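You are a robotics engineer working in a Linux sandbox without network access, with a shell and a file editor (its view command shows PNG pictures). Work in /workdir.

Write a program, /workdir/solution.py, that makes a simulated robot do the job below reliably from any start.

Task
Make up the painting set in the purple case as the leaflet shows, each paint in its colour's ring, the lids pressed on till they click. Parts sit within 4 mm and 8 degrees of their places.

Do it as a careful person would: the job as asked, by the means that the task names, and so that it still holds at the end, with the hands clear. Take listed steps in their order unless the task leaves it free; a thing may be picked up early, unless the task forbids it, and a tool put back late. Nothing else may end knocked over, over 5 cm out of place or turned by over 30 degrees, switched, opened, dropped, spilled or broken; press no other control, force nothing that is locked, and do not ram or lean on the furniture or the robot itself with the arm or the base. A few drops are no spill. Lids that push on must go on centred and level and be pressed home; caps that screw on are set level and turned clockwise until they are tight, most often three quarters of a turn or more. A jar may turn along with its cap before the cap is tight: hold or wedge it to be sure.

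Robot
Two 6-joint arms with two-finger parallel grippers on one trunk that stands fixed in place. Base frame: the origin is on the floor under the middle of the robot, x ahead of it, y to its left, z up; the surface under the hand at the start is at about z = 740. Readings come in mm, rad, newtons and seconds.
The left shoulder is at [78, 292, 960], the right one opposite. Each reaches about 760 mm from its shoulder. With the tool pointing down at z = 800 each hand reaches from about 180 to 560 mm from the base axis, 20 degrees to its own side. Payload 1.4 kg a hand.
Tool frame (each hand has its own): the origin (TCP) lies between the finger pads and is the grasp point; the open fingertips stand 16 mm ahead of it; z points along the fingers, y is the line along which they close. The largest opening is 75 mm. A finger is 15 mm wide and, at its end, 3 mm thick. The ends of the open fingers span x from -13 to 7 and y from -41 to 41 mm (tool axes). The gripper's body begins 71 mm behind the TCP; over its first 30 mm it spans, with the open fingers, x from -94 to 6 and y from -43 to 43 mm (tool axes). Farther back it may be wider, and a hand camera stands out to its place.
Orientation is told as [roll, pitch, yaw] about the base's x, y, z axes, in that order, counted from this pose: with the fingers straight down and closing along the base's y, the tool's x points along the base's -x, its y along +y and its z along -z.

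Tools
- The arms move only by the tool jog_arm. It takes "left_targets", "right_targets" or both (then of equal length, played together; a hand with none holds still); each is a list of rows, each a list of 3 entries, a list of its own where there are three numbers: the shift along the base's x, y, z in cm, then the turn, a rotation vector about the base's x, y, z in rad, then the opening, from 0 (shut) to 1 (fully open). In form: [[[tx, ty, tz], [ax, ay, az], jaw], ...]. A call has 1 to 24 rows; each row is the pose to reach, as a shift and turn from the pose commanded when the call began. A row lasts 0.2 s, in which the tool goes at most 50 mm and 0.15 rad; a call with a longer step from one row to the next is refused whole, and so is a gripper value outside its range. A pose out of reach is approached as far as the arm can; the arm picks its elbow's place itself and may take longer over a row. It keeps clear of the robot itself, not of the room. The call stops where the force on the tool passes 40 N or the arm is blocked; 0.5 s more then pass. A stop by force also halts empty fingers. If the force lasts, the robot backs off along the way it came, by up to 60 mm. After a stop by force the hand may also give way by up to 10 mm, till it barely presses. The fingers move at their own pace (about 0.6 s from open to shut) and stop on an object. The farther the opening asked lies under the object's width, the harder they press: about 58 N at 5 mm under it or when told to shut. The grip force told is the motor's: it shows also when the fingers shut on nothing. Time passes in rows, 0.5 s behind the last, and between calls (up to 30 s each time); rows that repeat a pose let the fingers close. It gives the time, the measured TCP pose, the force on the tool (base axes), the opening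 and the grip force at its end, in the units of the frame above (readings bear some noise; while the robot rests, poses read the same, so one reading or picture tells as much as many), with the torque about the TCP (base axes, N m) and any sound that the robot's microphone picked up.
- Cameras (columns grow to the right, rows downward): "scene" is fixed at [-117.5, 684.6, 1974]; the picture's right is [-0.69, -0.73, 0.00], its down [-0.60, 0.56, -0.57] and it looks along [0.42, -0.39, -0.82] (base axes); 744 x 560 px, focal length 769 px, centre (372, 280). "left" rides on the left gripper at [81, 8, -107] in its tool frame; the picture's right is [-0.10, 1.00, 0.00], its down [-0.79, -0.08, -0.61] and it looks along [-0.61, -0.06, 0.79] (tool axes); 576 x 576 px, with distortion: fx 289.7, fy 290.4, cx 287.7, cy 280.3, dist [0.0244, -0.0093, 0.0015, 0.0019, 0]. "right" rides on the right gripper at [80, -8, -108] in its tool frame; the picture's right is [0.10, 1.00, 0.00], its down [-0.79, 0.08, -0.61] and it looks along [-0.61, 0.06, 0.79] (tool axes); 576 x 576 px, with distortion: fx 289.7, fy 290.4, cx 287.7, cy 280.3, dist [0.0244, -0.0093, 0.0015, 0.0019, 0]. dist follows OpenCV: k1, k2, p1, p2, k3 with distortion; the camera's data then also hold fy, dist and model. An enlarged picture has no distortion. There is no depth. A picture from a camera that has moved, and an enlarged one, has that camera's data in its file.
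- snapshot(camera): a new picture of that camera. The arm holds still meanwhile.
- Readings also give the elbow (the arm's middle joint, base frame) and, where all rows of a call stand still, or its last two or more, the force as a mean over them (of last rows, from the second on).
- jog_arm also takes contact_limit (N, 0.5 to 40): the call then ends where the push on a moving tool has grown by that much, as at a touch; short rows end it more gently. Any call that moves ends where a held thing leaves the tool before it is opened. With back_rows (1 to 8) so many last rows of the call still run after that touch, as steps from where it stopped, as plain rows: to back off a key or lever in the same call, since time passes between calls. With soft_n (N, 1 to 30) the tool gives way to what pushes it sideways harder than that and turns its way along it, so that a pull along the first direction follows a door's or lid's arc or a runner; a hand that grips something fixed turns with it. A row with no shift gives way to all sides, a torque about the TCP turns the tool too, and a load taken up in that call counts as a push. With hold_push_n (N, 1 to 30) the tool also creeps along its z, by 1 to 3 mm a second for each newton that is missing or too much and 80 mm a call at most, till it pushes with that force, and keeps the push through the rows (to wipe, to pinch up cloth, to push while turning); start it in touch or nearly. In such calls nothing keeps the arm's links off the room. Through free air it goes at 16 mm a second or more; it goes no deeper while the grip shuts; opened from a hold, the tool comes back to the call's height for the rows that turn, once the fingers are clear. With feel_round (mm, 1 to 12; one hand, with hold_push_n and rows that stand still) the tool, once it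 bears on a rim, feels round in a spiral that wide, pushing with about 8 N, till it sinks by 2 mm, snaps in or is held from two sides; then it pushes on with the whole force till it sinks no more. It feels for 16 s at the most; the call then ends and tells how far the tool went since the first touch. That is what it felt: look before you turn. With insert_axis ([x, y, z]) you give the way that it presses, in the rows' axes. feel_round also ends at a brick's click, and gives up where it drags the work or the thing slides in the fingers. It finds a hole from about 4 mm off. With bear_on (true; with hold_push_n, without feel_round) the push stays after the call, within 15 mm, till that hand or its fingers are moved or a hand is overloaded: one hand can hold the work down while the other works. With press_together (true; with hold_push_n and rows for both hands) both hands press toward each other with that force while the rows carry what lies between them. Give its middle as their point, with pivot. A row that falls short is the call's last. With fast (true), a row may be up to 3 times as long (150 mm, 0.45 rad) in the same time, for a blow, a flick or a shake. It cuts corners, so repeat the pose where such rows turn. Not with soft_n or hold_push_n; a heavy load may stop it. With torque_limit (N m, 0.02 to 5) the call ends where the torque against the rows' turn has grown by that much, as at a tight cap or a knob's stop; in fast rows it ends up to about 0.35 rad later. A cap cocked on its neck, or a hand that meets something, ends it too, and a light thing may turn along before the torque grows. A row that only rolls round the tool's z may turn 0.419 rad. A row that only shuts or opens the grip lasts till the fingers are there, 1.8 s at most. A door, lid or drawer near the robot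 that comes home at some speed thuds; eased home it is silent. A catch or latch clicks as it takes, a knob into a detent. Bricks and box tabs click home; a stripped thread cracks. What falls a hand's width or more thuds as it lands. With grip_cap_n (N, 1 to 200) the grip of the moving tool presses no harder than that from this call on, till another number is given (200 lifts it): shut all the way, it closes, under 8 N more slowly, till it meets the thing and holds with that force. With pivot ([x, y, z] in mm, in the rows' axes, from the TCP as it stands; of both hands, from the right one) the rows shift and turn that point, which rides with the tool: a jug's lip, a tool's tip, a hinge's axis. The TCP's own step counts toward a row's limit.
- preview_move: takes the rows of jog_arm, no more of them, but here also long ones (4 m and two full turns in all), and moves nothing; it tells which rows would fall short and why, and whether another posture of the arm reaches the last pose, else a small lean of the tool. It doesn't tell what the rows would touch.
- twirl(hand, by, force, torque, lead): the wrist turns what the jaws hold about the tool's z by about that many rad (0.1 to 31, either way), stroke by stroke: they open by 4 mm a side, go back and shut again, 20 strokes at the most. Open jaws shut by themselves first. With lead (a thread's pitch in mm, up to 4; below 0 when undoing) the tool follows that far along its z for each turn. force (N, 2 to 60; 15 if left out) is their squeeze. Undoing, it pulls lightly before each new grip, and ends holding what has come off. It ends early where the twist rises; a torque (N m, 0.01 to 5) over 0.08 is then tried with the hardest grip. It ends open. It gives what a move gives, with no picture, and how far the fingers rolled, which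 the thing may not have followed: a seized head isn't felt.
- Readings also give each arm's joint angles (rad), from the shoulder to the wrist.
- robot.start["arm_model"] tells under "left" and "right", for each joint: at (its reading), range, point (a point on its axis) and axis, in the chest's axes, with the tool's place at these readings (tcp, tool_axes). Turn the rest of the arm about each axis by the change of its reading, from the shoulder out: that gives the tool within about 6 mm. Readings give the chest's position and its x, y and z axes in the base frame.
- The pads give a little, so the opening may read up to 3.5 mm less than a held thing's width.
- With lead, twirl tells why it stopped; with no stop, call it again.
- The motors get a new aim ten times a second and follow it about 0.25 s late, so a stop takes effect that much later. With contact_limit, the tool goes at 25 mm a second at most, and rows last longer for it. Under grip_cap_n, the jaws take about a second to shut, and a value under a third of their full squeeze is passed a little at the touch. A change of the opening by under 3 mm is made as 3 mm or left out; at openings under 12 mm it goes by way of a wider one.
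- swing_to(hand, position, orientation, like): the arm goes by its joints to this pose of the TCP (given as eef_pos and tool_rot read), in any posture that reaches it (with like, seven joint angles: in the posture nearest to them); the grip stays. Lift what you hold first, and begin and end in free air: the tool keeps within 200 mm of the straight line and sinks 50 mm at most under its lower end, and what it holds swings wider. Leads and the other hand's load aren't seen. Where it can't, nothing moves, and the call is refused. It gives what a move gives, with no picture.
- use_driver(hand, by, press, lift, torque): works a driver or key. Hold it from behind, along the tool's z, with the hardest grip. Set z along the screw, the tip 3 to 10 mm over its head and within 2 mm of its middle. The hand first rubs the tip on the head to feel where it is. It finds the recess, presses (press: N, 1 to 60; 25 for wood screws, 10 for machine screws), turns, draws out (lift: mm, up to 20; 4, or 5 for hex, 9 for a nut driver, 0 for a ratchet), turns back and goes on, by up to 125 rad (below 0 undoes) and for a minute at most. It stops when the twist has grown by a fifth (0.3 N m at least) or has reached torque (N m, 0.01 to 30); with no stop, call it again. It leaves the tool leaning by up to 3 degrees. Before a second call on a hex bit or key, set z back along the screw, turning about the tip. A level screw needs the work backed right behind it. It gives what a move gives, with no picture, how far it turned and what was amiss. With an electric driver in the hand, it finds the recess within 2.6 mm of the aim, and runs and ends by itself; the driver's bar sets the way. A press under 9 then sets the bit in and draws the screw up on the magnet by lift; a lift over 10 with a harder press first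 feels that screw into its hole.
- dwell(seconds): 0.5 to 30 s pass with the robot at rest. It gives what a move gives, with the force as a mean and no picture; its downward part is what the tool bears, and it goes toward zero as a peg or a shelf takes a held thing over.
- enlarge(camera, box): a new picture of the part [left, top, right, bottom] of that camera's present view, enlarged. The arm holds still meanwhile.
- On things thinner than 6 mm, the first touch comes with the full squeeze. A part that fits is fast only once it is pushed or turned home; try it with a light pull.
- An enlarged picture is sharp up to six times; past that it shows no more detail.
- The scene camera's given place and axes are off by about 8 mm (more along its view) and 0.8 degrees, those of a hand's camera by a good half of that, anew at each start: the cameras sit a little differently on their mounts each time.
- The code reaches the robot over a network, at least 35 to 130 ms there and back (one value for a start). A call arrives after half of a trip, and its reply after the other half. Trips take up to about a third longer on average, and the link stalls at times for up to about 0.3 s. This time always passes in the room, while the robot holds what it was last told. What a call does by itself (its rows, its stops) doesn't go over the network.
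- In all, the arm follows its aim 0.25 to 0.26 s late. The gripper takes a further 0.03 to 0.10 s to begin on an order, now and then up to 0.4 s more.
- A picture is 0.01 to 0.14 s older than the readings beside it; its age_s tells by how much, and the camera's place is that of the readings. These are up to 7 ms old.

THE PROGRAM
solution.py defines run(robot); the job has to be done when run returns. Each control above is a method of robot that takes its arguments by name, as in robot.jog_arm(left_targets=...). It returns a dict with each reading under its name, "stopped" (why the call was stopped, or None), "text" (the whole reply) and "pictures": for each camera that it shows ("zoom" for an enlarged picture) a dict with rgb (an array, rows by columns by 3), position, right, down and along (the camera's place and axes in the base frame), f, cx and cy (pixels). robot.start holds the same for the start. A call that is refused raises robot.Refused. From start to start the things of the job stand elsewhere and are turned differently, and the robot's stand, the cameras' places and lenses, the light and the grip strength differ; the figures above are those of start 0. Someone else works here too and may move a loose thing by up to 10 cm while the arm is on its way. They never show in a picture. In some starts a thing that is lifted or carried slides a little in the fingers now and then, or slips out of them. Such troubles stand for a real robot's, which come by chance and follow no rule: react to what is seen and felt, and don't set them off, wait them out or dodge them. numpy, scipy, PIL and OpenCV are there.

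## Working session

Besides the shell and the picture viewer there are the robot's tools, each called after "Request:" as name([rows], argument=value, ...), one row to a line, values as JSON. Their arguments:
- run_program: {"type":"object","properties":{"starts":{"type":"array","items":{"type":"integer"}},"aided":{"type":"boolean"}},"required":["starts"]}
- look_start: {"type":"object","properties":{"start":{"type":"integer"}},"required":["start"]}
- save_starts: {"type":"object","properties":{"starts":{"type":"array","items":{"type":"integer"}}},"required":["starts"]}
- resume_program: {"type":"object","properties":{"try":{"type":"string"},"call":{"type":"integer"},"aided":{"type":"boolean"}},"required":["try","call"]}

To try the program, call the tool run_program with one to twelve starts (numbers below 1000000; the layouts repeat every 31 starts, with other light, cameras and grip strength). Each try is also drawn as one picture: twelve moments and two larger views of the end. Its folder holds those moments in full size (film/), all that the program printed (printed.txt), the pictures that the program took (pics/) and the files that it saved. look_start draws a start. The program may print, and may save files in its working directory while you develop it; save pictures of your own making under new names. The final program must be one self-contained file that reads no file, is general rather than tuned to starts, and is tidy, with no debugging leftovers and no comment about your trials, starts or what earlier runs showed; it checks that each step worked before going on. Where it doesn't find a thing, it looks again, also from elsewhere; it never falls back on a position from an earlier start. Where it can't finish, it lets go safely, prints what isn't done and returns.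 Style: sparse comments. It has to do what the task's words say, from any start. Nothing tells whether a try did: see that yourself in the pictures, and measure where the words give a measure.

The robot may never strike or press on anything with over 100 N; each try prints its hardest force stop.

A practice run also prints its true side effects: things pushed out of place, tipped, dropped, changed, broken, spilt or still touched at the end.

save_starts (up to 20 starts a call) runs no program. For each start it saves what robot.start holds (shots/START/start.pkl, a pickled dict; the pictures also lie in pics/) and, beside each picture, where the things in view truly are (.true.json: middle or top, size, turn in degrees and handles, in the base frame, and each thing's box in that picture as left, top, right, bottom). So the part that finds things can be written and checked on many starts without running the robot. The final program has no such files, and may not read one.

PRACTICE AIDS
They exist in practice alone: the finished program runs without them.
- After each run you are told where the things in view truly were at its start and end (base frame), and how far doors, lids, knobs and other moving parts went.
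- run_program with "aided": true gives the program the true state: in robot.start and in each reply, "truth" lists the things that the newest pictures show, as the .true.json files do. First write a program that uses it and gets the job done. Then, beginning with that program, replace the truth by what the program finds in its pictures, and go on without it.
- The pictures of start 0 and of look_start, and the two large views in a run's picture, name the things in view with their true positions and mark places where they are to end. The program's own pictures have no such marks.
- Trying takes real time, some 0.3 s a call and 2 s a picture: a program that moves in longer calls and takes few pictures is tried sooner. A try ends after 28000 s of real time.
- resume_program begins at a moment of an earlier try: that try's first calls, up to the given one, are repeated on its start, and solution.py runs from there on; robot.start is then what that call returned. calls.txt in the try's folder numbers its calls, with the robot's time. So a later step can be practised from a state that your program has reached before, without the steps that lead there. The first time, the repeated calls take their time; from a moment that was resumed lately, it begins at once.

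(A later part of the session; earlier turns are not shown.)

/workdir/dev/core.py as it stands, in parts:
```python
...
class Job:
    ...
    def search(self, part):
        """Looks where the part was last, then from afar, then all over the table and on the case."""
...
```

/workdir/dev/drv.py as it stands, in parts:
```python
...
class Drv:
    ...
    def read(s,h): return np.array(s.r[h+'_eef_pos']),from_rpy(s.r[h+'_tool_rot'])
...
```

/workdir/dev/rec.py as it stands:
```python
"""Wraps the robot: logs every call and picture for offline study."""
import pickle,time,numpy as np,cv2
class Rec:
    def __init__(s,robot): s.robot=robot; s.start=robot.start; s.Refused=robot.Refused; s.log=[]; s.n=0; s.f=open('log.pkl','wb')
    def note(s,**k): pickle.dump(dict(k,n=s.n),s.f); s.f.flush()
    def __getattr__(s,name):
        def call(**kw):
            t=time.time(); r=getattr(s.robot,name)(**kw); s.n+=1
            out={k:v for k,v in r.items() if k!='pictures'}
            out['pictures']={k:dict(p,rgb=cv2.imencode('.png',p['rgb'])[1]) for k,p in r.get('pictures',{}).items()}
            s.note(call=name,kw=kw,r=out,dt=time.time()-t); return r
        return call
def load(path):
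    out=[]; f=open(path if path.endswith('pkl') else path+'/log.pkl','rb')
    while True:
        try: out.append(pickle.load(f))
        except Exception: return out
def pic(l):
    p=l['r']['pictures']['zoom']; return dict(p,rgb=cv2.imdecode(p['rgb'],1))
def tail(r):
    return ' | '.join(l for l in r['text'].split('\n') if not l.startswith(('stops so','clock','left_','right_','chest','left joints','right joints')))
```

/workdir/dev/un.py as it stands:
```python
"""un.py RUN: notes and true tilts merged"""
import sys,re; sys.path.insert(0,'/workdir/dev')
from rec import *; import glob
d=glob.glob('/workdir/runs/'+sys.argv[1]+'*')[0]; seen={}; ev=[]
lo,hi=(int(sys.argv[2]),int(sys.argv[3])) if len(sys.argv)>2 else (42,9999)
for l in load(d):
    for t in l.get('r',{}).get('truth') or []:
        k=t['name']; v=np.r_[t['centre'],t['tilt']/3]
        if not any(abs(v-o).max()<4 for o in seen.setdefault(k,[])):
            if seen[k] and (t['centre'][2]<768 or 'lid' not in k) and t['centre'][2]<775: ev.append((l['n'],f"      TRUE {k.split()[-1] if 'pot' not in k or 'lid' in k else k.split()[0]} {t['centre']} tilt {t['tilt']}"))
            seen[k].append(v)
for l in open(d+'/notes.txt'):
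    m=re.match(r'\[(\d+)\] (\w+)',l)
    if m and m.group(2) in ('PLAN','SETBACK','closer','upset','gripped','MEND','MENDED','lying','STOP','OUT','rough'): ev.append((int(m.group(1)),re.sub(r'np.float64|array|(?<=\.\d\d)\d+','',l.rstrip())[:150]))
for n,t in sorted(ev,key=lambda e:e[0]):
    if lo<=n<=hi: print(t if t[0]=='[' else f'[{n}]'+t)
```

Request:
run_program(starts=[310,315,320], aided=true)

```text
start 310: the program ran to its end; ended at 706 s after 352 calls; force stops 0; side effects: none; picture: runs/048_start310/film.png
truly, at the start (base frame, mm): painting set case middle [519.0, 75.0, 749.0], turned -90.0 degrees; chunky plaster star middle [751.0, 430.0, 749.0], turned -16.0 degrees; chunky plaster butterfly middle [330.0, -10.0, 749.0], turned 98.0 degrees; chunky plaster daisy middle [692.0, 288.0, 749.0], turned 69.0 degrees; chunky plaster frog middle [669.0, 529.0, 749.0], turned -77.0 degrees; chunky plaster heart middle [681.0, 101.0, 749.0], turned -42.0 degrees; chunky plaster paw middle [469.0, 499.0, 752.0], turned 176.0 degrees; red paint pot middle [381.0, -142.0, 755.0], turned 10.0 degrees; yellow paint pot middle [419.0, -233.0, 755.0], turned 163.0 degrees; green paint pot middle [623.0, -226.0, 755.0], turned -80.0 degrees; blue paint pot middle [711.0, 18.0, 755.0], turned 70.0 degrees; pink paint pot middle [689.0, -152.0, 755.0], turned -175.0 degrees; chunky paint brush middle [356.0, 398.0, 757.0], turned -174.0 degrees; chunky paint brush middle [400.0, 403.0, 757.0], turned -174.0 degrees; paint pot lid middle [373.0, 76.0, 746.0], turned -158.0 degrees; paint pot lid middle [365.0, -302.0, 746.0], turned -96.0 degrees
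truly, at the end (base frame, mm): painting set case middle [518.0, 75.0, 749.0], turned -90.0 degrees; chunky plaster star middle [523.0, 142.0, 757.0], turned -90.0 degrees; chunky plaster butterfly middle [520.0, 75.0, 757.0], turned -90.0 degrees; chunky plaster daisy middle [520.0, 6.0, 757.0], turned -30.0 degrees; chunky plaster frog middle [458.0, 143.0, 757.0], turned -89.0 degrees; chunky plaster heart middle [455.0, 72.0, 757.0], turned -91.0 degrees; chunky plaster paw middle [457.0, 7.0, 757.0], turned -90.0 degrees; red paint pot middle [586.0, 186.0, 763.0], turned -40.0 degrees; yellow paint pot middle [586.0, 130.0, 763.0], turned 144.0 degrees; green paint pot middle [585.0, 74.0, 763.0], turned -40.0 degrees; blue paint pot middle [585.0, 19.0, 763.0], turned 31.0 degrees; pink paint pot middle [585.0, -37.0, 763.0], turned 152.0 degrees; chunky paint brush middle [489.0, -54.0, 753.0], turned -90.0 degrees; chunky paint brush middle [489.0, 202.0, 753.0], turned -90.0 degrees; paint pot lid middle [586.0, 130.0, 775.0], turned -147.0 degrees; paint pot lid middle [585.0, 74.0, 775.0], turned -6.0 degrees
The set is made up.
[352] clock 705.50

start 315: the program ran to its end; ended at 1074 s after 540 calls; force stops 0; side effects: none; picture: runs/048_start315/film.png
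truly, at the start (base frame, mm): painting set case middle [519.0, 25.0, 749.0], turned -90.0 degrees; chunky plaster star middle [697.0, 148.0, 749.0], turned 8.0 degrees; chunky plaster butterfly middle [720.0, -3.0, 749.0], turned -83.0 degrees; chunky plaster daisy middle [724.0, 348.0, 749.0], turned 131.0 degrees; chunky plaster frog middle [458.0, 440.0, 752.0], turned -9.0 degrees; chunky plaster heart middle [574.0, 537.0, 749.0], turned -57.0 degrees; chunky plaster paw middle [386.0, 490.0, 749.0], turned 159.0 degrees; red paint pot middle [796.0, -340.0, 755.0], turned 179.0 degrees; yellow paint pot middle [385.0, -300.0, 755.0], turned 122.0 degrees; green paint pot middle [688.0, -151.0, 755.0], turned 40.0 degrees; blue paint pot middle [374.0, -74.0, 755.0], turned 49.0 degrees; pink paint pot middle [507.0, -361.0, 755.0], turned -142.0 degrees; chunky paint brush middle [363.0, 284.0, 757.0], turned -180.0 degrees; chunky paint brush middle [407.0, 284.0, 757.0], turned -180.0 degrees; paint pot lid middle [709.0, -257.0, 746.0], turned -147.0 degrees; paint pot lid middle [360.0, -10.0, 746.0], turned 99.0 degrees
truly, at the end (base frame, mm): painting set case middle [516.0, 24.0, 749.0], turned -90.0 degrees; chunky plaster star middle [520.0, 93.0, 757.0], turned -18.0 degrees; chunky plaster butterfly middle [517.0, 24.0, 757.0], turned -90.0 degrees; chunky plaster daisy middle [518.0, -45.0, 757.0], turned 30.0 degrees; chunky plaster frog middle [456.0, 92.0, 757.0], turned -94.0 degrees; chunky plaster heart middle [455.0, 22.0, 757.0], turned -90.0 degrees; chunky plaster paw middle [456.0, -45.0, 757.0], turned -90.0 degrees; red paint pot middle [584.0, 135.0, 763.0], turned 130.0 degrees; yellow paint pot middle [584.0, 79.0, 763.0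], turned 79.0 degrees; green paint pot middle [584.0, 24.0, 763.0], turned 61.0 degrees; blue paint pot middle [583.0, -32.0, 763.0], turned 85.0 degrees; pink paint pot middle [583.0, -88.0, 763.0], turned -153.0 degrees; chunky paint brush middle [488.0, 152.0, 753.0], turned -90.0 degrees; chunky paint brush middle [487.0, -104.0, 753.0], turned -90.0 degrees; paint pot lid middle [584.0, 24.0, 775.0], turned -148.0 degrees; paint pot lid middle [584.0, 79.0, 775.0], turned 89.0 degrees
butterfly: the fingers missed it
[138] SETBACK butterfly the fingers missed it
butterfly: the fingers missed it
[157] SETBACK butterfly the fingers missed it
butterfly: the fingers missed it
[185] SETBACK butterfly the fingers missed it
butterfly: it is not between the fingers
[264] SETBACK butterfly it is not between the fingers
The set is made up.
[539] clock 1073.80

start 320: the program ran to its end; ended at 689 s after 352 calls; force stops 0; side effects: none; picture: runs/048_start320/film.png
truly, at the start (base frame, mm): painting set case middle [557.0, 108.0, 749.0], turned -174.0 degrees; chunky plaster star middle [680.0, 600.0, 749.0], turned -80.0 degrees; chunky plaster butterfly middle [487.0, 287.0, 749.0], turned 155.0 degrees; chunky plaster daisy middle [501.0, 628.0, 749.0], turned 35.0 degrees; chunky plaster frog middle [341.0, 112.0, 749.0], turned -99.0 degrees; chunky plaster heart middle [328.0, 306.0, 749.0], turned -163.0 degrees; chunky plaster paw middle [366.0, 570.0, 749.0], turned -18.0 degrees; red paint pot middle [394.0, -254.0, 755.0], turned -148.0 degrees; yellow paint pot middle [590.0, -290.0, 755.0], turned -51.0 degrees; green paint pot middle [476.0, -190.0, 755.0], turned -155.0 degrees; blue paint pot middle [490.0, -128.0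, 755.0], turned 24.0 degrees; pink paint pot middle [565.0, -212.0, 755.0], turned -13.0 degrees; chunky paint brush middle [374.0, 436.0, 757.0], turned 170.0 degrees; chunky paint brush middle [417.0, 428.0, 757.0], turned 170.0 degrees; paint pot lid middle [336.0, -52.0, 746.0], turned 89.0 degrees; paint pot lid middle [474.0, -296.0, 746.0], turned 64.0 degrees
truly, at the end (base frame, mm): painting set case middle [554.0, 107.0, 749.0], turned -175.0 degrees; chunky plaster star middle [623.0, 108.0, 757.0], turned -172.0 degrees; chunky plaster butterfly middle [557.0, 105.0, 757.0], turned -175.0 degrees; chunky plaster daisy middle [488.0, 98.0, 757.0], turned -55.0 degrees; chunky plaster frog middle [618.0, 172.0, 757.0], turned -175.0 degrees; chunky plaster heart middle [547.0, 169.0, 757.0], turned -174.0 degrees; chunky plaster paw middle [482.0, 160.0, 757.0], turned -175.0 degrees; red paint pot middle [672.0, 50.0, 763.0], turned -172.0 degrees; yellow paint pot middle [617.0, 45.0, 763.0], turned -26.0 degrees; green paint pot middle [561.0, 39.0, 763.0], turned -138.0 degrees; blue paint pot middle [505.0, 35.0, 763.0], turned 62.0 degrees; pink paint pot middle [449.0, 29.0, 763.0], turned 6.0 degrees; chunky paint brush middle [424.0, 124.0, 753.0], turned 5.0 degrees; chunky paint brush middle [680.0, 146.0, 753.0], turned 5.0 degrees; paint pot lid middle [672.0, 50.0, 775.0], turned 116.0 degrees; paint pot lid middle [449.0, 29.0, 775.0], turned -39.0 degrees
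The set is made up.
[352] clock 688.90
```

```bash
cd /workdir && cp dev/final_047.py solution.py; awk -F'[][]' '$2>=40 && $2<=300' runs/048_start315/notes.txt | grep -E "butterfly|around|gripped|DRAG|SETBACK|REGRIP" | sed -E 's/np.float64|array//g' | cut -c1-170; python3 dev/un.py 048_start315 40 300 | grep "TRUE butterfly"
```

```text
[40] scan scene lost ['star', 'butterfly', 'daisy', 'frog', 'heart', 'paw', 'red', 'green', 'blue', 'pink', 'lid', 'lid', 'lid', 'lid', 'brush', 'brush']
[40] scan scene lost ['star', 'butterfly', 'daisy', 'frog', 'heart', 'paw', 'red', 'green', 'pink', 'lid', 'lid', 'lid', 'lid']
[40] scan scene lost ['star', 'butterfly', 'daisy', 'frog', 'heart', 'red', 'green', 'pink', 'lid', 'lid', 'lid', 'lid']
[40] scan scene lost ['star', 'butterfly', 'daisy', 'frog', 'heart', 'red', 'green', 'lid', 'lid']
[40] scan scene lost ['star', 'butterfly', 'daisy', 'frog', 'heart', 'red', 'lid', 'lid']
[40] scan scene lost ['star', 'butterfly', 'daisy', 'red', 'lid', 'lid']
[40] scan scene lost ['star', 'butterfly', 'daisy', 'lid']
[49] PLAN butterfly [720.7  -5.7] left 60.00 drag 7.80
[51] lying butterfly [-0.2 -0.9 -0.9] 739.05 0.85 0.86 0.67
[51] rough butterfly 0.70 94.98
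[52] lying butterfly [ 0.1 -0.   0. ] 739.08 0.91 0.92 0.67
[52] rough butterfly 0.70 104.93
[52] PLAN butterfly [720.6  -6.7] left 60.00 drag 7.80
[54] confirm butterfly [ 0.5 -0.4  0.7] [-0.3  0.3 -0.3] 0.89 0.54 0.45
[54] around [ 0.9 -0.6  2. ] 2.30 [-0.1 -0.1 -0.3] miss [ 0.4 -0.2  1.3] [-0.4 -0.3 -0.3]
[56] confirm butterfly [ 1.9  0.3 -2.1] [-0.8 -0.3 -0.4] 0.85 0.55 0.43
[56] DRAG butterfly tool [-12.3  -6.4  -2.9] part [-11.1  -6.7  -2.1  -0.7  -0.3  -0.4]
[58] confirm butterfly [ 1.9  0.2 -1.5] [-0.8 -0.3 -0.6] 0.84 0.53 0.43
[58] DRAG butterfly tool [-25.  -12.7  -2.3] part [-23.6 -13.1  -1.5  -0.8  -0.3  -0.6]
[60] confirm butterfly [ 2.3  0.8 -1.5] [-0.2 -0.5  0.2] 0.82 0.50 0.44
[60] DRAG butterfly tool [-35.6 -17.7  -2.4] part [-34.1 -17.5  -1.5  -0.2  -0.5   0.2]
[61] PLAN butterfly [687.  -24.6] right 48.00 drag 1.85
[67] lying butterfly [-3.6  1.6 -1.2] 738.62 0.90 0.90 1.00
[67] rough butterfly 0.80 66.75
[68] lying butterfly [-0.1  0.1 -0.1] 738.54 0.91 0.91 1.00
[68] rough butterfly 0.80 73.91
[68] PLAN butterfly [683.3 -22.9] right 48.00 drag 1.85
[70] confirm butterfly [ 0.7 -0.2 -0.8] [-0.1  0.4 -0.4] 0.90 0.59 0.78
[70] around [4.  0.1 1.5] 3.61 [ 0.3 -0.2 -0.4] miss [3.4 0.3 2.3] [0.1 0.7 0.8]
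[72] confirm butterfly [ 2.8 -0.7 -0.8] [-0.2  0.4  0.3] 0.95 0.60 0.64
[72] DRAG butterfly tool [-15.9  -4.5  -1.4] part [-11.5  -4.3  -0.8  -0.2   0.4   0.3]
[74] confirm butterfly [ 2.4  0.1 -0.7] [-0.2  0.5  0. ] 0.95 0.59 0.55
[74] DRAG butterfly tool [-27.5 -10.   -1.4] part [-23.2  -9.8  -0.7  -0.2   0.5   0. ]
[76] confirm butterfly [ 3.2 -0.8 -1.3] [0.2 0.1 0.7] 0.96 0.70 0.26
[76] DRAG butterfly tool [-39.4 -14.6  -1.9] part [-35.  -14.3  -1.3   0.2   0.1   0.7]
[85] around [1.4 1.4 0.4] 1.07 [-0.1 -0.3 -0.2] miss [1.  0.7 0.3] [-0.1 -0.2  0.7]
[86] gripped 38.60 39.78 20.60
[99] around [-0.4 -0.2 -2.6] -0.22 [ 0.1 -0.1 -0. ] miss [-0.1 -0.3 -2.8] [ 0.5 -0.5  2.1]
[101] around [0.1 0.3 2.9] 0.30 [-0.1 -0.2 -0.5] miss [-0.2  0.4  2.4] [ 0.5 -0.8 -0.2]
[103] around [1.1 0.4 1.4] 0.64 [-0.2 -0.4 -0.2] miss [1.1 0.1 1.3] [ 0.3 -0.5  1.7]
[104] gripped 41.40 42.32 21.00
[111] PLAN butterfly [649.  -37.4] right 45.00 butterfly 5.17
[116] lying butterfly [-0.6  2.9  2.4] 740.15 0.55 0.63 1.00
[116] rough butterfly 0.49 45.40
[117] lying butterfly [ 0.2 -0.6 -0. ] 740.11 0.55 0.61 1.00
[117] rough butterfly 0.48 46.76
[117] PLAN butterfly [648.6 -35.1] right 45.00 butterfly 4.17
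[119] confirm butterfly [ 1.  -0.1 -0.2] [ 0.1 -0.1 -0.4] 0.71 0.59 0.46
[119] around [ 3.  -1.4 -3.6] -2.19 [ 0.   0.  -0.5] miss [ 2.  -1.3 -3.4] [0.4 0.5 1.6]
[121] confirm butterfly [ 0.7 -0.2  0.8] [-2.3 -1.6  1.7] 0.69 0.59 0.46
[121] around [ 0.5 -0.1  2.7] -0.27 [-0.  -0.3  1.7] miss [-0.2  0.   1.9] [ 2.  -0.5 -1.1]
[123] confirm butterfly [-0.7 -0.1 -0.3] [-0.4 -0.7 -0.8] 0.73 0.55 0.46
[123] around [-0.3  0.3 -2. ] 0.36 [-0.1 -0.2 -0.8] miss [ 0.4  0.4 -1.7] [ 1.8 -0.5  0.4]
[124] gripped 52.40 53.85 20.70
[125] REGRIP butterfly 7.94
[128] confirm butterfly [-0.6  0.1 -0.2] [-0.4 -0.2 -0.2] 0.71 0.57 0.47
[128] around [-0.1  0.6 -1.3] 0.58 [ 0.1  0.  -0.5] miss [ 0.5  0.5 -1.1] [ 1.8 -0.5  0.4]
[129] gripped 52.40 53.85 21.10
[130] REGRIP butterfly 4.07
[133] confirm butterfly [-0.6 -0.2 -0.1] [-0.5 -0.6 -0.5] 0.79 0.59 0.47
[133] around [-0.8 -0.3 -2. ] -0.19 [-0.2 -0.1 -0.5] miss [-0.1 -0.2 -1.9] [ 1.8 -0.5  0.4]
[135] confirm butterfly [ 1.1  0.2 -0.1] [-0.1 -0.2 -0.4] 0.74 0.58 0.47
[135] around [1.8 1.2 1.3] 0.86 [-0.1 -0.1 -0.3] miss [0.7 1.  1.4] [ 1.7 -0.6 -1.1]
[137] confirm butterfly [-0.6 -0.4  0.1] [-0.9 -0.7 -1.2] 0.78 0.57 0.47
[137] around [-1.1 -1.1 -0.2] -0.88 [-0.1 -0.1 -1.1] miss [-0.5 -0.7 -0.3] [2.3 0.1 0. ]
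[138] gripped 21.70 53.85 25.30
[138] SETBACK butterfly the fingers missed it
[142] rough butterfly 0.71 41.03
[142] rough butterfly 0.71 41.03
[142] rough butterfly 0.71 41.03
[142] closer butterfly [665.8 -33.9 738.9] ('butterfly', ([664.5, -34.6, 740.1]), (0.4319489472793518), (0.905499671407914)) 0.91
[142] rough butterfly 0.71 41.03
[142] PLAN butterfly [664.5 -34.6] right 45.00 butterfly 9.05
[144] lying butterfly [-1.7  4.  -0.9] 739.19 0.86 0.87 1.00
[144] rough butterfly 0.48 51.84
[145] lying butterfly [ 0.   0.  -0.1] 739.11 0.87 0.87 1.00
[145] rough butterfly 0.48 50.13
[145] PLAN butterfly [662.8 -30.5] right 45.00 butterfly 9.03
[147] confirm butterfly [1.1 0.7 1. ] [-0.7 -0.1 -0.3] 0.76 0.63 0.55
[147] around [4.1 0.5 2.4] -2.32 [ 0.1 -0.2 -0.4] miss [ 3.  -0.2  1.4] [ 0.2 -0.5 -0.5]
[149] confirm butterfly [-0.7 -0.5  0.3] [ 0.   0.1 -0.7] 0.75 0.63 0.56
[149] around [-0.   0.5  2.3] 0.36 [ 0.2 -0.6 -0.8] miss [0.8 0.8 1.9] [ 2.6 -0.7  0.6]
[151] confirm butterfly [-0.1  0.   0.1] [ 0.1  0.1 -0.3] 0.76 0.61 0.60
[151] around [-1.3 -0.2 -1.6] 0.69 [ 0.2 -0.3 -0.2] miss [-1.1 -0.3 -1.7] [3.3 0.  2.2]
[152] gripped 52.60 54.13 25.60
[153] REGRIP butterfly 7.68
[156] confirm butterfly [1.  0.8 0.1] [-0.4 -1.2  0. ] 0.71 0.54 0.56
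[156] around [ 0.7  0.6 -1.3] 0.15 [-0.1 -0.2 -0.1] miss [-0.4 -0.2 -1.4] [3.3 0.  2.2]
[157] gripped 39.00 54.13 25.60
[157] SETBACK butterfly the fingers missed it
[163] rough butterfly 0.57 40.07
[163] rough butterfly 0.57 40.07
[163] rough butterfly 0.57 40.07
[163] closer butterfly [671.1 -35.4 738.7] ('butterfly', ([669.7, -36. , 739.7]), (0.3932669217188356), (0.8927519730792723)) 0.89
[163] rough butterfly 0.57 40.07
[163] PLAN butterfly [669.7 -36. ] right 45.00 butterfly 14.80
[165] lying butterfly [-1.9  2.9  0.1] 739.80 0.89 0.89 1.00
[165] rough butterfly 0.49 41.60
[166] lying butterfly [-0.  -0.6 -0.4] 739.41 0.89 0.88 1.00
[166] rough butterfly 0.49 45.26
[166] PLAN butterfly [667.8 -33.6] right 45.00 butterfly 14.47
[168] confirm butterfly [0.2 0.5 0.2] [ 0.7 -0.1 -1.4] 0.69 0.61 0.54
[168] around [ 2.   0.2 -2.1] -0.52 [-0.1 -0.3 -1.3] miss [ 1.8 -0.3 -2.4] [0.3 0.3 1.9]
[170] confirm butterfly [-0.4  1.2  1. ] [ 2.6  1.1 -1.9] 0.84 0.72 0.54
[170] around [-0.5 -0.2  3.9] -0.01 [-0.1 -0.2 -2.2] miss [-0.1 -1.4  2.8] [ 1.7  0.  -0. ]
[172] confirm butterfly [ 0.6 -0.7 -0.7] [-0.3 -0.3  0.2] 0.67 0.66 0.56
[172] around [ 0.9  0.1 -2.4] -0.21 [ 0.  -0.1  0.2] miss [ 0.3  0.7 -1.7] [ 1.7 -1.1  2.3]
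[173] gripped 52.40 53.85 20.30
[174] REGRIP butterfly 3.48
[177] confirm butterfly [ 7.2  0.4 -0.6] [-0.4 -0.5  0.6] 0.75 0.64 0.57
[177] around [ 6.4  0.3 -2.9] -1.40 [ 0.1 -0.1  0.7] miss [-0.8 -0.  -2.3] [ 1.9 -0.5  0.9]
[179] confirm butterfly [-0.7  0.3  0.6] [-0.4 -0.6 -0.6] 0.70 0.64 0.54
[179] around [0.6 1.3 1.6] 1.07 [ 0.2 -0.4 -0.5] miss [1.3 1.  1. ] [ 1.2 -0.6 -0.9]
[180] gripped 52.40 53.85 20.60
[181] REGRIP butterfly 5.16
[184] confirm butterfly [ 1.   0.5 -0.1] [-0.4 -0.3  1.1] 0.74 0.61 0.60
[184] around [1.5 1.  1.1] 0.60 [-0.2 -0.2  1. ] miss [0.5 0.5 1.2] [ 1.2 -0.6 -0.9]
[185] gripped 0.00 53.85 0.10
[185] SETBACK butterfly the fingers missed it
[196] around [-0.4 -0.4  0.6] 0.35 [-0.1 -0.2  1. ] miss [-0.5 -0.6 -0.4] [ 0.7 -0.2  1.3]
[197] gripped 50.50 50.77 25.60
[210] around [0.4 0.3 0.2] -0.15 [ 0.1 -0.4 -0. ] miss [0.5 0.1 0.5] [ 0.2 -0.   0.5]
[211] gripped 52.60 54.00 25.20
[224] around [-0.7  0.9 -0.5] 0.54 [ 0.2 -0.2  0.7] miss [-0.7  0.8 -0.8] [ 0.2 -0.4  0.4]
[225] gripped 41.00 42.09 26.60
[236] rough butterfly 0.54 74.15
[236] rough butterfly 0.54 74.15
[236] rough butterfly 0.54 74.15
[236] closer butterfly [703.1 -30.3 740.3] ('butterfly', ([700.9, -29.6, 740.2]), (0.99839953860476), (0.8698686312347718)) 0.87
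[236] rough butterfly 0.54 74.15
[236] PLAN butterfly [700.9 -29.6] right 54.00 drag 3.64
[242] lying butterfly [-3.5  1.4 -1.3] 738.83 0.91 0.92 0.85
[242] rough butterfly 0.76 68.05
[243] lying butterfly [-0.1 -0.3  0.3] 739.09 0.92 0.92 0.87
[243] rough butterfly 0.75 76.14
[243] PLAN butterfly [697.4 -28.5] right 54.00 drag 3.64
[245] confirm butterfly [ 0.9 -1.  -0. ] [-0.1  0.1 -0. ] 0.95 0.73 0.59
[245] around [ 6.  -2.2  1.3] -3.83 [ 0.3 -0.6  0.1] miss [ 5.2 -1.2  1.3] [-0.   0.6  0.7]
[247] confirm butterfly [-0.3  0.4 -0.1] [-0.1  0.  -0. ] 0.95 0.71 0.56
[247] around [0.3 0.5 2.3] -2.16 [ 0.4 -0.7 -0.2] miss [0.6 0.1 2.4] [ 4.1 -0.4  1.7]
[249] confirm butterfly [-1.2  1.3 -1.4] [-0.   0.3  0.6] 0.93 0.70 0.54
[249] DRAG butterfly tool [-13.    0.9  -2.3] part [-11.8   1.4  -1.4  -0.    0.3   0.6]
[251] confirm butterfly [-1.1  1.  -1.3] [0.  0.2 1.7] 0.94 0.68 0.54
[251] DRAG butterfly tool [-26.4   2.2  -2.1] part [-25.    2.3  -1.3   0.    0.2   1.7]
[253] confirm butterfly [-0.8  0.9 -1. ] [-0.1  0.2  2. ] 0.94 0.69 0.54
[253] DRAG butterfly tool [-39.9   2.9  -1.9] part [-38.2   2.8  -1.   -0.1   0.2   2. ]
[254] PLAN butterfly [659.8 -26.3] right 45.00 None 17.02
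[257] lying butterfly [-0.7 -3.6  0.8] 739.73 0.65 0.66 1.00
[257] rough butterfly 0.47 53.10
[258] lying butterfly [-0.1  0.  -0. ] 739.71 0.67 0.67 1.00
[258] rough butterfly 0.47 53.87
[258] PLAN butterfly [659.  -29.9] right 45.00 None 16.49
[260] confirm butterfly [1.6 0.  0.2] [ 0.8 -0.2 -1.9] 0.46 0.56 0.49
[260] around [4.1 0.6 1.3] 0.53 [ 0.2 -0.4 -1.7] miss [2.5 0.2 1.1] [-0.   0.4  0.2]
[262] confirm butterfly [ 0.7 -1.1  0.6] [-4.1  0.   1.9] 0.66 0.66 0.53
[262] around [ 1.4 -1.   2.6] -1.00 [-0.1 -0.3  1.9] miss [0.7 0.4 2. ] [2.  0.6 1. ]
[264] confirm butterfly [ 1.8  1.  -0.1] [ 1.4 -1.6 -0.8] 0.20 0.41 0.52
[264] lying butterfly [ 6.6 -1.6  1.1] 741.65 0.64 0.82 0.53
[264] around [ 8.8 -8.7 -1.4] -8.86 [-0.1 -0.2 33.7] miss [-0.4 -1.6 -2.6] [2.5 0.9 2.6]
[264] SETBACK butterfly it is not between the fingers
[270] rough butterfly 0.58 45.51
[270] rough butterfly 0.58 45.51
[270] rough butterfly 0.58 45.51
[270] closer butterfly [660.7 -31.  739.4] ('butterfly', ([660.9, -31. , 739.3]), (0.5466733196665187), (0.8029060608760128)) 0.80
[270] rough butterfly 0.58 45.51
[270] PLAN butterfly [660.9 -31. ] right 49.00 None 19.26
[272] lying butterfly [-2.1  2.   0.3] 739.52 0.78 0.78 1.00
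[272] rough butterfly 0.45 52.61
[273] lying butterfly [ 0.1  0.5 -0. ] 739.49 0.79 0.79 1.00
[273] rough butterfly 0.45 62.97
[273] PLAN butterfly [658.9 -28.6] right 49.00 None 19.20
[275] confirm butterfly [1.6 0.5 0.5] [-1.2 -0.3 -0.6] 0.78 0.60 0.44
[275] around [ 4.5 -0.1 -0.2] -3.07 [ 0.2 -0.3 -0.7] miss [ 2.9 -0.6 -0.8] [0.6 0.2 1.7]
[277] confirm butterfly [-0.1  0.2 -0. ] [-0.2 -0.4  1.1] 0.77 0.62 0.47
[277] around [-0.2 -0.1 -0.5] 0.06 [ 0.3 -0.2  0.8] miss [-0.  -0.2 -0.5] [ 2.9 -0.3  1. ]
[278] gripped 35.90 37.19 20.70
[284] PLAN butterfly [351.6  72.3] left 19.00 butterfly 3.02
[289] lying butterfly [ 1.2  0.8 -0.1] 739.95 0.86 0.86 1.00
[289] rough butterfly 0.75 83.03
[290] lying butterfly [0.1 0.1 0.2] 740.14 0.89 0.89 1.00
[290] rough butterfly 0.75 91.73
[290] PLAN butterfly [352.9  73.2] left 19.00 butterfly 2.02
[292] confirm butterfly [-0.2  0.2 -0.3] [-0.3 -0.1  0.1] 0.82 0.57 1.00
[292] around [ 0.3 -0.8 -0.7] 0.81 [-0.1 -0.2  0.1] miss [ 0.5 -1.  -0.4] [ 0.7 -0.6  0.8]
[293] gripped 51.30 52.71 26.50
[299] EDGE butterfly u [-0.9  0.4] end [-0.1  0.6 -6.9] [0.3 0.4 0.1]
[55]      TRUE butterfly [710.0, -9.0, 749.0] tilt 0
[57]      TRUE butterfly [698.0, -15.0, 749.0] tilt 0
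[59]      TRUE butterfly [687.0, -20.0, 749.0] tilt 0
[71]      TRUE butterfly [675.0, -26.0, 749.0] tilt 0
[73]      TRUE butterfly [662.0, -30.0, 749.0] tilt 0
[75]      TRUE butterfly [650.0, -34.0, 749.0] tilt 0
[157]      TRUE butterfly [669.0, -33.0, 749.0] tilt 0
[185]      TRUE butterfly [702.0, -29.0, 749.0] tilt 0
[248]      TRUE butterfly [692.0, -29.0, 749.0] tilt 0
[280]      TRUE butterfly [347.0, 69.0, 765.0] tilt 6
[282]      TRUE butterfly [355.0, 73.0, 751.0] tilt 4
[296]      TRUE butterfly [521.0, 28.0, 774.0] tilt 8
[299]      TRUE butterfly [521.0, 25.0, 759.0] tilt 0
```

```bash
cd /workdir && awk -F'[][]' '$2>=110 && $2<=186' runs/048_start315/notes.txt | grep -E "in hand" | cut -c1-170; python3 - <<'E'
import cv2, numpy as np
ns=(117,123,125,128,130,137,151,153,156,174,181,184)
ims=[cv2.resize(cv2.imread(f'runs/048_start315/fit_{n:04d}.jpg'),(440,440)) for n in ns]
cv2.imwrite('/tmp/m.png', np.vstack([np.hstack(ims[i:i+4]) for i in (0,4,8)]))
E
```

```text
[125] in hand [0.6 0.2 4.5] [ 0.1  8.4 -2. ] 1.00 0.99 4
[130] in hand [0.2 0.  6.2] [ 0.   9.2 -1.9] 1.00 0.99 6
[153] in hand [-4.3 -2.5  6.7] [-0.2 10.5 -5.5] 0.79 0.75 3
[174] in hand [-6.2 -0.8  4.9] [ 0.2  9.1 -1.9] 0.92 0.97 6
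[181] in hand [-0.4  0.3  4.6] [ 0.1  9.4 -1.7] 1.00 0.98 6
```

View /tmp/m.png

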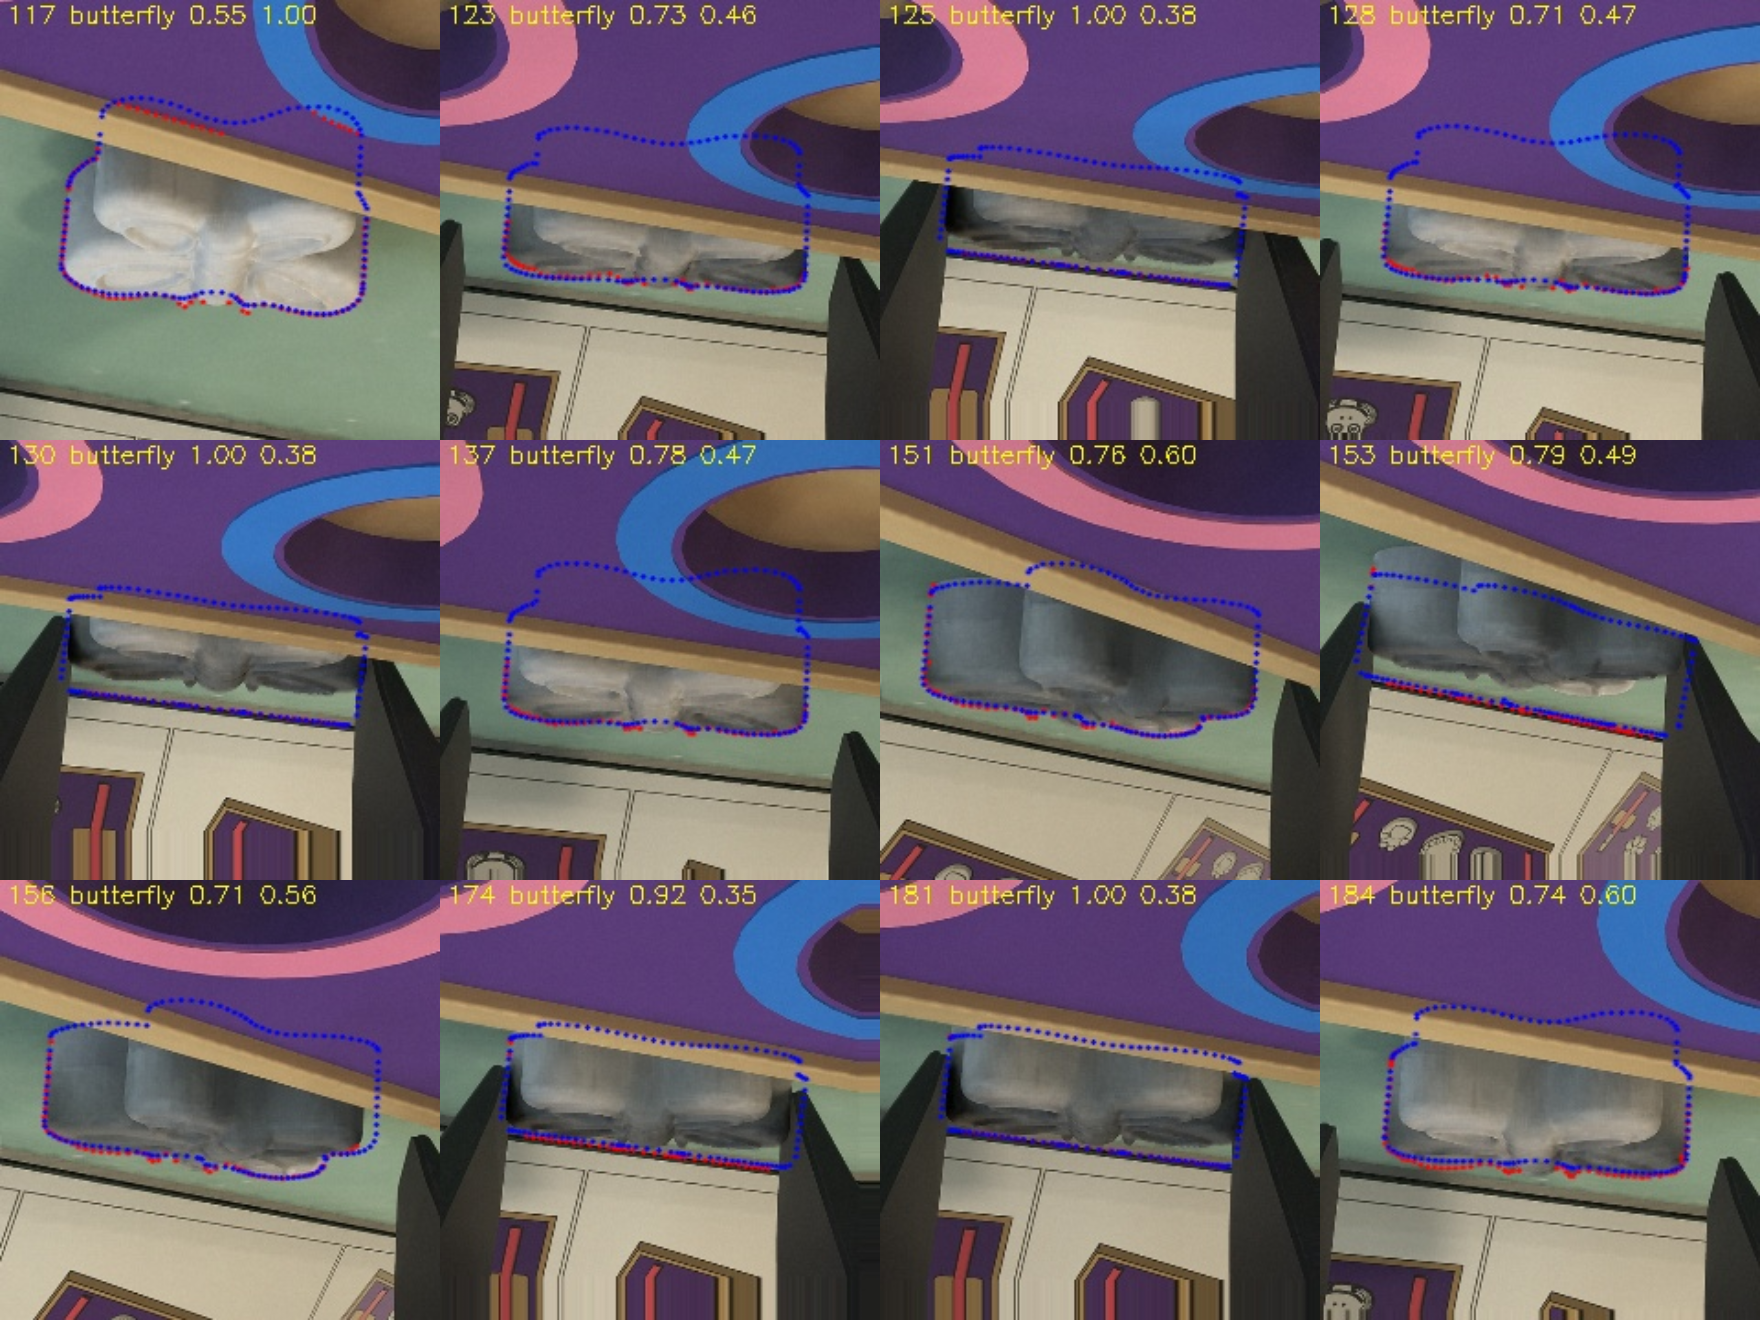

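```bash
cd /workdir && cat > dev/pg.py <<'E'
import re,glob,sys,numpy as np
rows=[]
for d in sorted(sum([glob.glob(f'runs/{p}_*/notes.txt') for p in sys.argv[1:]],[])):
    L=open(d).read().split('\n'); name=None
    for i,l in enumerate(L):
        m=re.search(r'PLAN (\w+) \[.*?\] (\w+) ([\d.]+) (\w+)',l)
        if m: name,tilt=m.group(1),float(m.group(3))
        if ' gripped ' in l and 'in hand' in L[i+1]:
            def P(s):
                m=re.search(r'\[(\d+)\] in hand \[(.*?)\] \[(.*?)\] ([\d.]+) ([\d.]+) (\d+)',s)
                return int(m.group(1)),np.array(m.group(2).split(),float),np.array(m.group(3).split(),float),float(m.group(4)),float(m.group(5)),int(m.group(6))
            a=P(L[i+1]); nxt=next((s for s in L[i+2:i+6] if 'in hand' in s or 'REGRIP' in s),'')
            rows.append((d[5:17],name,tilt,a,nxt))
z=np.array([r[3][1][2] for r in rows]); t=np.array([np.hypot(*r[3][2][:2]) for r in rows])
print(len(rows),'z',np.percentile(z,[1,5,50,95,99]),'tilt',np.percentile(t,[50,90,95,99]))
for r,zz,tt in zip(rows,z,t):
    if tt>4 or abs(zz)>4.5 or 'REGRIP' in r[4]: print(r[0],r[1],r[2],*r[3],'->',r[4][:75])
E
python3 dev/pg.py 041 044 046 048
```

```text
774 z [-1.5  -0.6   0.4   1.7   5.17] tilt [0.41231056 1.00349129 1.46672669 7.45578541]
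041_start140 paw 49.0 61 [-0.2 -0.2  0.5] [-0.1  0.6 -0.2] 0.72 0.66 0 -> [61] REGRIP paw 0.62
041_start140 frog 19.0 112 [0.1 0.  1.2] [ 0.1 -0.5 -0.4] 0.84 0.6 2 -> [112] REGRIP frog 1.54
041_start140 daisy 34.0 147 [ 0.2 -0.2  0.6] [-0.6  0.3 -0.4] 0.96 0.82 1 -> [147] REGRIP daisy 0.71
041_start144 butterfly 0.0 129 [0.4 0.4 1. ] [-0.4  0.2 -1.3] 0.87 0.64 2 -> [129] REGRIP butterfly 1.17
041_start144 blue 27.0 239 [ 1.3 -0.7  0.6] [0.1 0.6 0. ] 0.91 0.81 1 -> [239] REGRIP blue 2.04
041_start146 yellow 0.0 198 [0.2 0.4 3.4] [ 0.1 -0.1 -0. ] 0.98 0.83 2 -> [198] REGRIP yellow 1.00
041_start148 frog 0.0 127 [0.6 0.2 0.2] [-0.2  0.   0.3] 0.92 0.56 0 -> [127] REGRIP frog 0.06
041_start149 star 10.0 77 [ 0.8 -2.  -0.9] [-3.   4.5 -0.6] 0.95 0.77 5 -> [79] in hand [0.1 0.3 0.1] [ 1.5 -0.7 -0.1] 0.83 0.76 2
041_start151 paw 27.0 95 [-0.4 -0.7  0.8] [ 0.2 -0.4 -0.6] 0.82 0.59 2 -> [95] REGRIP paw 0.11
041_start154 butterfly 24.0 80 [-0.1 -0.3  0.6] [0.  0.3 1. ] 0.81 0.52 4 -> [80] REGRIP butterfly 2.76
041_start154 butterfly 24.0 85 [-0.1 -0.7  1. ] [-0.2  0.3  2.2] 0.83 0.55 4 -> [85] REGRIP butterfly 0.89
041_start154 red 34.0 209 [ 1.3 -0.3  1.2] [ 0.1  0.1 -0. ] 0.99 0.8 1 -> [209] REGRIP red 0.39
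044_start154 butterfly 24.0 80 [0.1 0.  0.5] [-0.2  0.2  1.7] 0.83 0.56 1 -> [80] REGRIP butterfly 1.69
044_start154 yellow 34.0 211 [-0.5 -0.4  1.2] [ 0.1  0.1 -0. ] 1.0 0.79 1 -> [211] REGRIP yellow 0.55
044_start155 blue 52.0 221 [-0.7 -0.4 11.3] [-0.1  0.6 -0. ] 0.88 0.99 3 -> [221] REGRIP blue 10.50
044_start155 blue 52.0 226 [1.2 0.7 6.6] [-0.1  0.2  0. ] 0.95 0.83 3 -> [228] in hand [-0.1 -0.1  0.1] [ 0.1 -0.2 -0. ] 0.83 0.87 3
044_start160 butterfly 45.0 130 [-0.6  0.1  7.6] [ 0.2  9.5 -2.2] 1.0 0.91 3 -> [130] REGRIP butterfly 6.51
044_start160 frog 0.0 195 [ 1.  -0.1  0.5] [-0.1 -0.4  0.6] 0.86 0.73 0 -> [195] REGRIP frog 0.47
044_start160 green 40.0 277 [1.  0.5 2.5] [ 0.2  0.2 -0. ] 0.87 0.72 3 -> [277] REGRIP green 0.29
044_start162 butterfly 34.0 132 [0.7 0.1 1. ] [-0.   0.4 -0.2] 0.86 0.68 2 -> [132] REGRIP butterfly 3.20
044_start167 daisy 0.0 63 [-0.3 -0.  -0.3] [-4.5 -0.3 -0.3] 0.89 0.6 2 -> [66] in hand [ 0.  -0.   0.2] [-0.3  0.4  0.3] 0.87 0.66 0
044_start183 heart 0.0 109 [-0.8 -0.4  1. ] [-0.3  7.1 -0.4] 0.96 0.68 3 -> [109] REGRIP heart 4.48
044_start183 heart 0.0 116 [-0.8  0.5 -0.4] [0.4 6.2 1. ] 0.96 0.71 3 -> [119] in hand [ 0.  -0.  -0.2] [ 0.2 -0.1  0.1] 0.96 0.86 0
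046_start253 daisy 45.0 87 [ 0.6 -0.1  1.7] [-0.3 -0.5 -0.7] 0.94 0.77 1 -> [87] REGRIP daisy 0.68
046_start253 butterfly 45.0 122 [-0.6  0.1  1. ] [ 0.8 -0.  -0.3] 0.66 0.68 1 -> [122] REGRIP butterfly 4.92
046_start253 butterfly 45.0 129 [-1.7 -0.   6.2] [ 0.1 10.  -3.3] 0.91 0.95 4 -> [129] REGRIP butterfly 0.11
046_start253 butterfly 45.0 134 [-0.1 -0.   6.2] [ 0.2  9.2 -1.7] 1.0 0.97 6 -> [136] in hand [-0.5 -1.4 -6. ] [-0.9 -8.9  5.3] 0.75 0.74 4
046_start253 frog 0.0 155 [1.1 0.  2.8] [-0.3 -0.2  1.7] 0.9 0.7 2 -> [155] REGRIP frog 4.18
046_start256 paw 34.0 95 [0.  0.9 1.2] [0.2 0.7 1.1] 0.8 0.65 5 -> [95] REGRIP paw 1.52
046_start256 paw 34.0 100 [-0.2  1.2  2.2] [-0.   0.5 -0.1] 0.8 0.65 1 -> [100] REGRIP paw 0.35
046_start256 frog 34.0 138 [-1.7  3.   1.6] [-2.1 -1.1 -0.3] 0.86 0.58 5 -> [138] REGRIP frog 0.22
046_start258 daisy 27.0 144 [-0.2 -0.2 -0.1] [-0.3 -0.2  0.2] 0.94 0.75 1 -> [144] REGRIP daisy 0.26
046_start267 butterfly 49.0 104 [0.7 0.6 0.4] [-0.2 -0.3 -1.2] 0.61 0.53 0 -> [104] REGRIP butterfly 1.31
046_start273 star 10.0 86 [-0.3 -1.3 -1.1] [-2.8  4.9 -0.8] 0.95 0.77 4 -> [86] REGRIP star 0.11
046_start273 star 10.0 91 [-0.8 -0.9 -0.3] [-2.7  5.  -0.8] 0.95 0.77 4 -> [93] in hand [0.1 0.  0.1] [ 0.6 -0.4 -0.2] 0.92 0.78 2
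046_start275 lid 45.0 237 [-11.7  -5.5   5.9] [-0.3 -5.8 -0.2] 0.95 0.82 3 -> [239] in hand [14.1 -0.1 -3.3] [2.4 5.2 0.6] 0.55 0.90 5
048_start310 blue 49.0 192 [ 0.2 -0.1  1.1] [ 0.   0.5 -0. ] 0.61 0.58 2 -> [192] REGRIP blue 2.50
048_start310 blue 49.0 201 [-12.3  -6.5   3.2] [ 1.3 -0.1  0. ] 0.93 0.88 4 -> [201] REGRIP blue 3.11
048_start315 butterfly 45.0 125 [0.6 0.2 4.5] [ 0.1  8.4 -2. ] 1.0 0.99 4 -> [125] REGRIP butterfly 7.94
048_start315 butterfly 45.0 130 [0.2 0.  6.2] [ 0.   9.2 -1.9] 1.0 0.99 6 -> [130] REGRIP butterfly 4.07
048_start315 butterfly 45.0 153 [-4.3 -2.5  6.7] [-0.2 10.5 -5.5] 0.79 0.75 3 -> [153] REGRIP butterfly 7.68
048_start315 butterfly 45.0 174 [-6.2 -0.8  4.9] [ 0.2  9.1 -1.9] 0.92 0.97 6 -> [174] REGRIP butterfly 3.48
048_start315 butterfly 45.0 181 [-0.4  0.3  4.6] [ 0.1  9.4 -1.7] 1.0 0.98 6 -> [181] REGRIP butterfly 5.16
048_start315 butterfly 49.0 279 [0.1 0.6 0.5] [ 3.6  3.6 -7.5] 0.8 0.8 4 -> [281] in hand [-3.3  1.2 -0.1] [-6.2 -1.7  3.6] 0.68 0.69 2
048_start320 star 55.0 60 [-0.3  0.4  2.2] [-0.1 -0.8  0.2] 0.79 0.46 2 -> [60] REGRIP star 0.20
```

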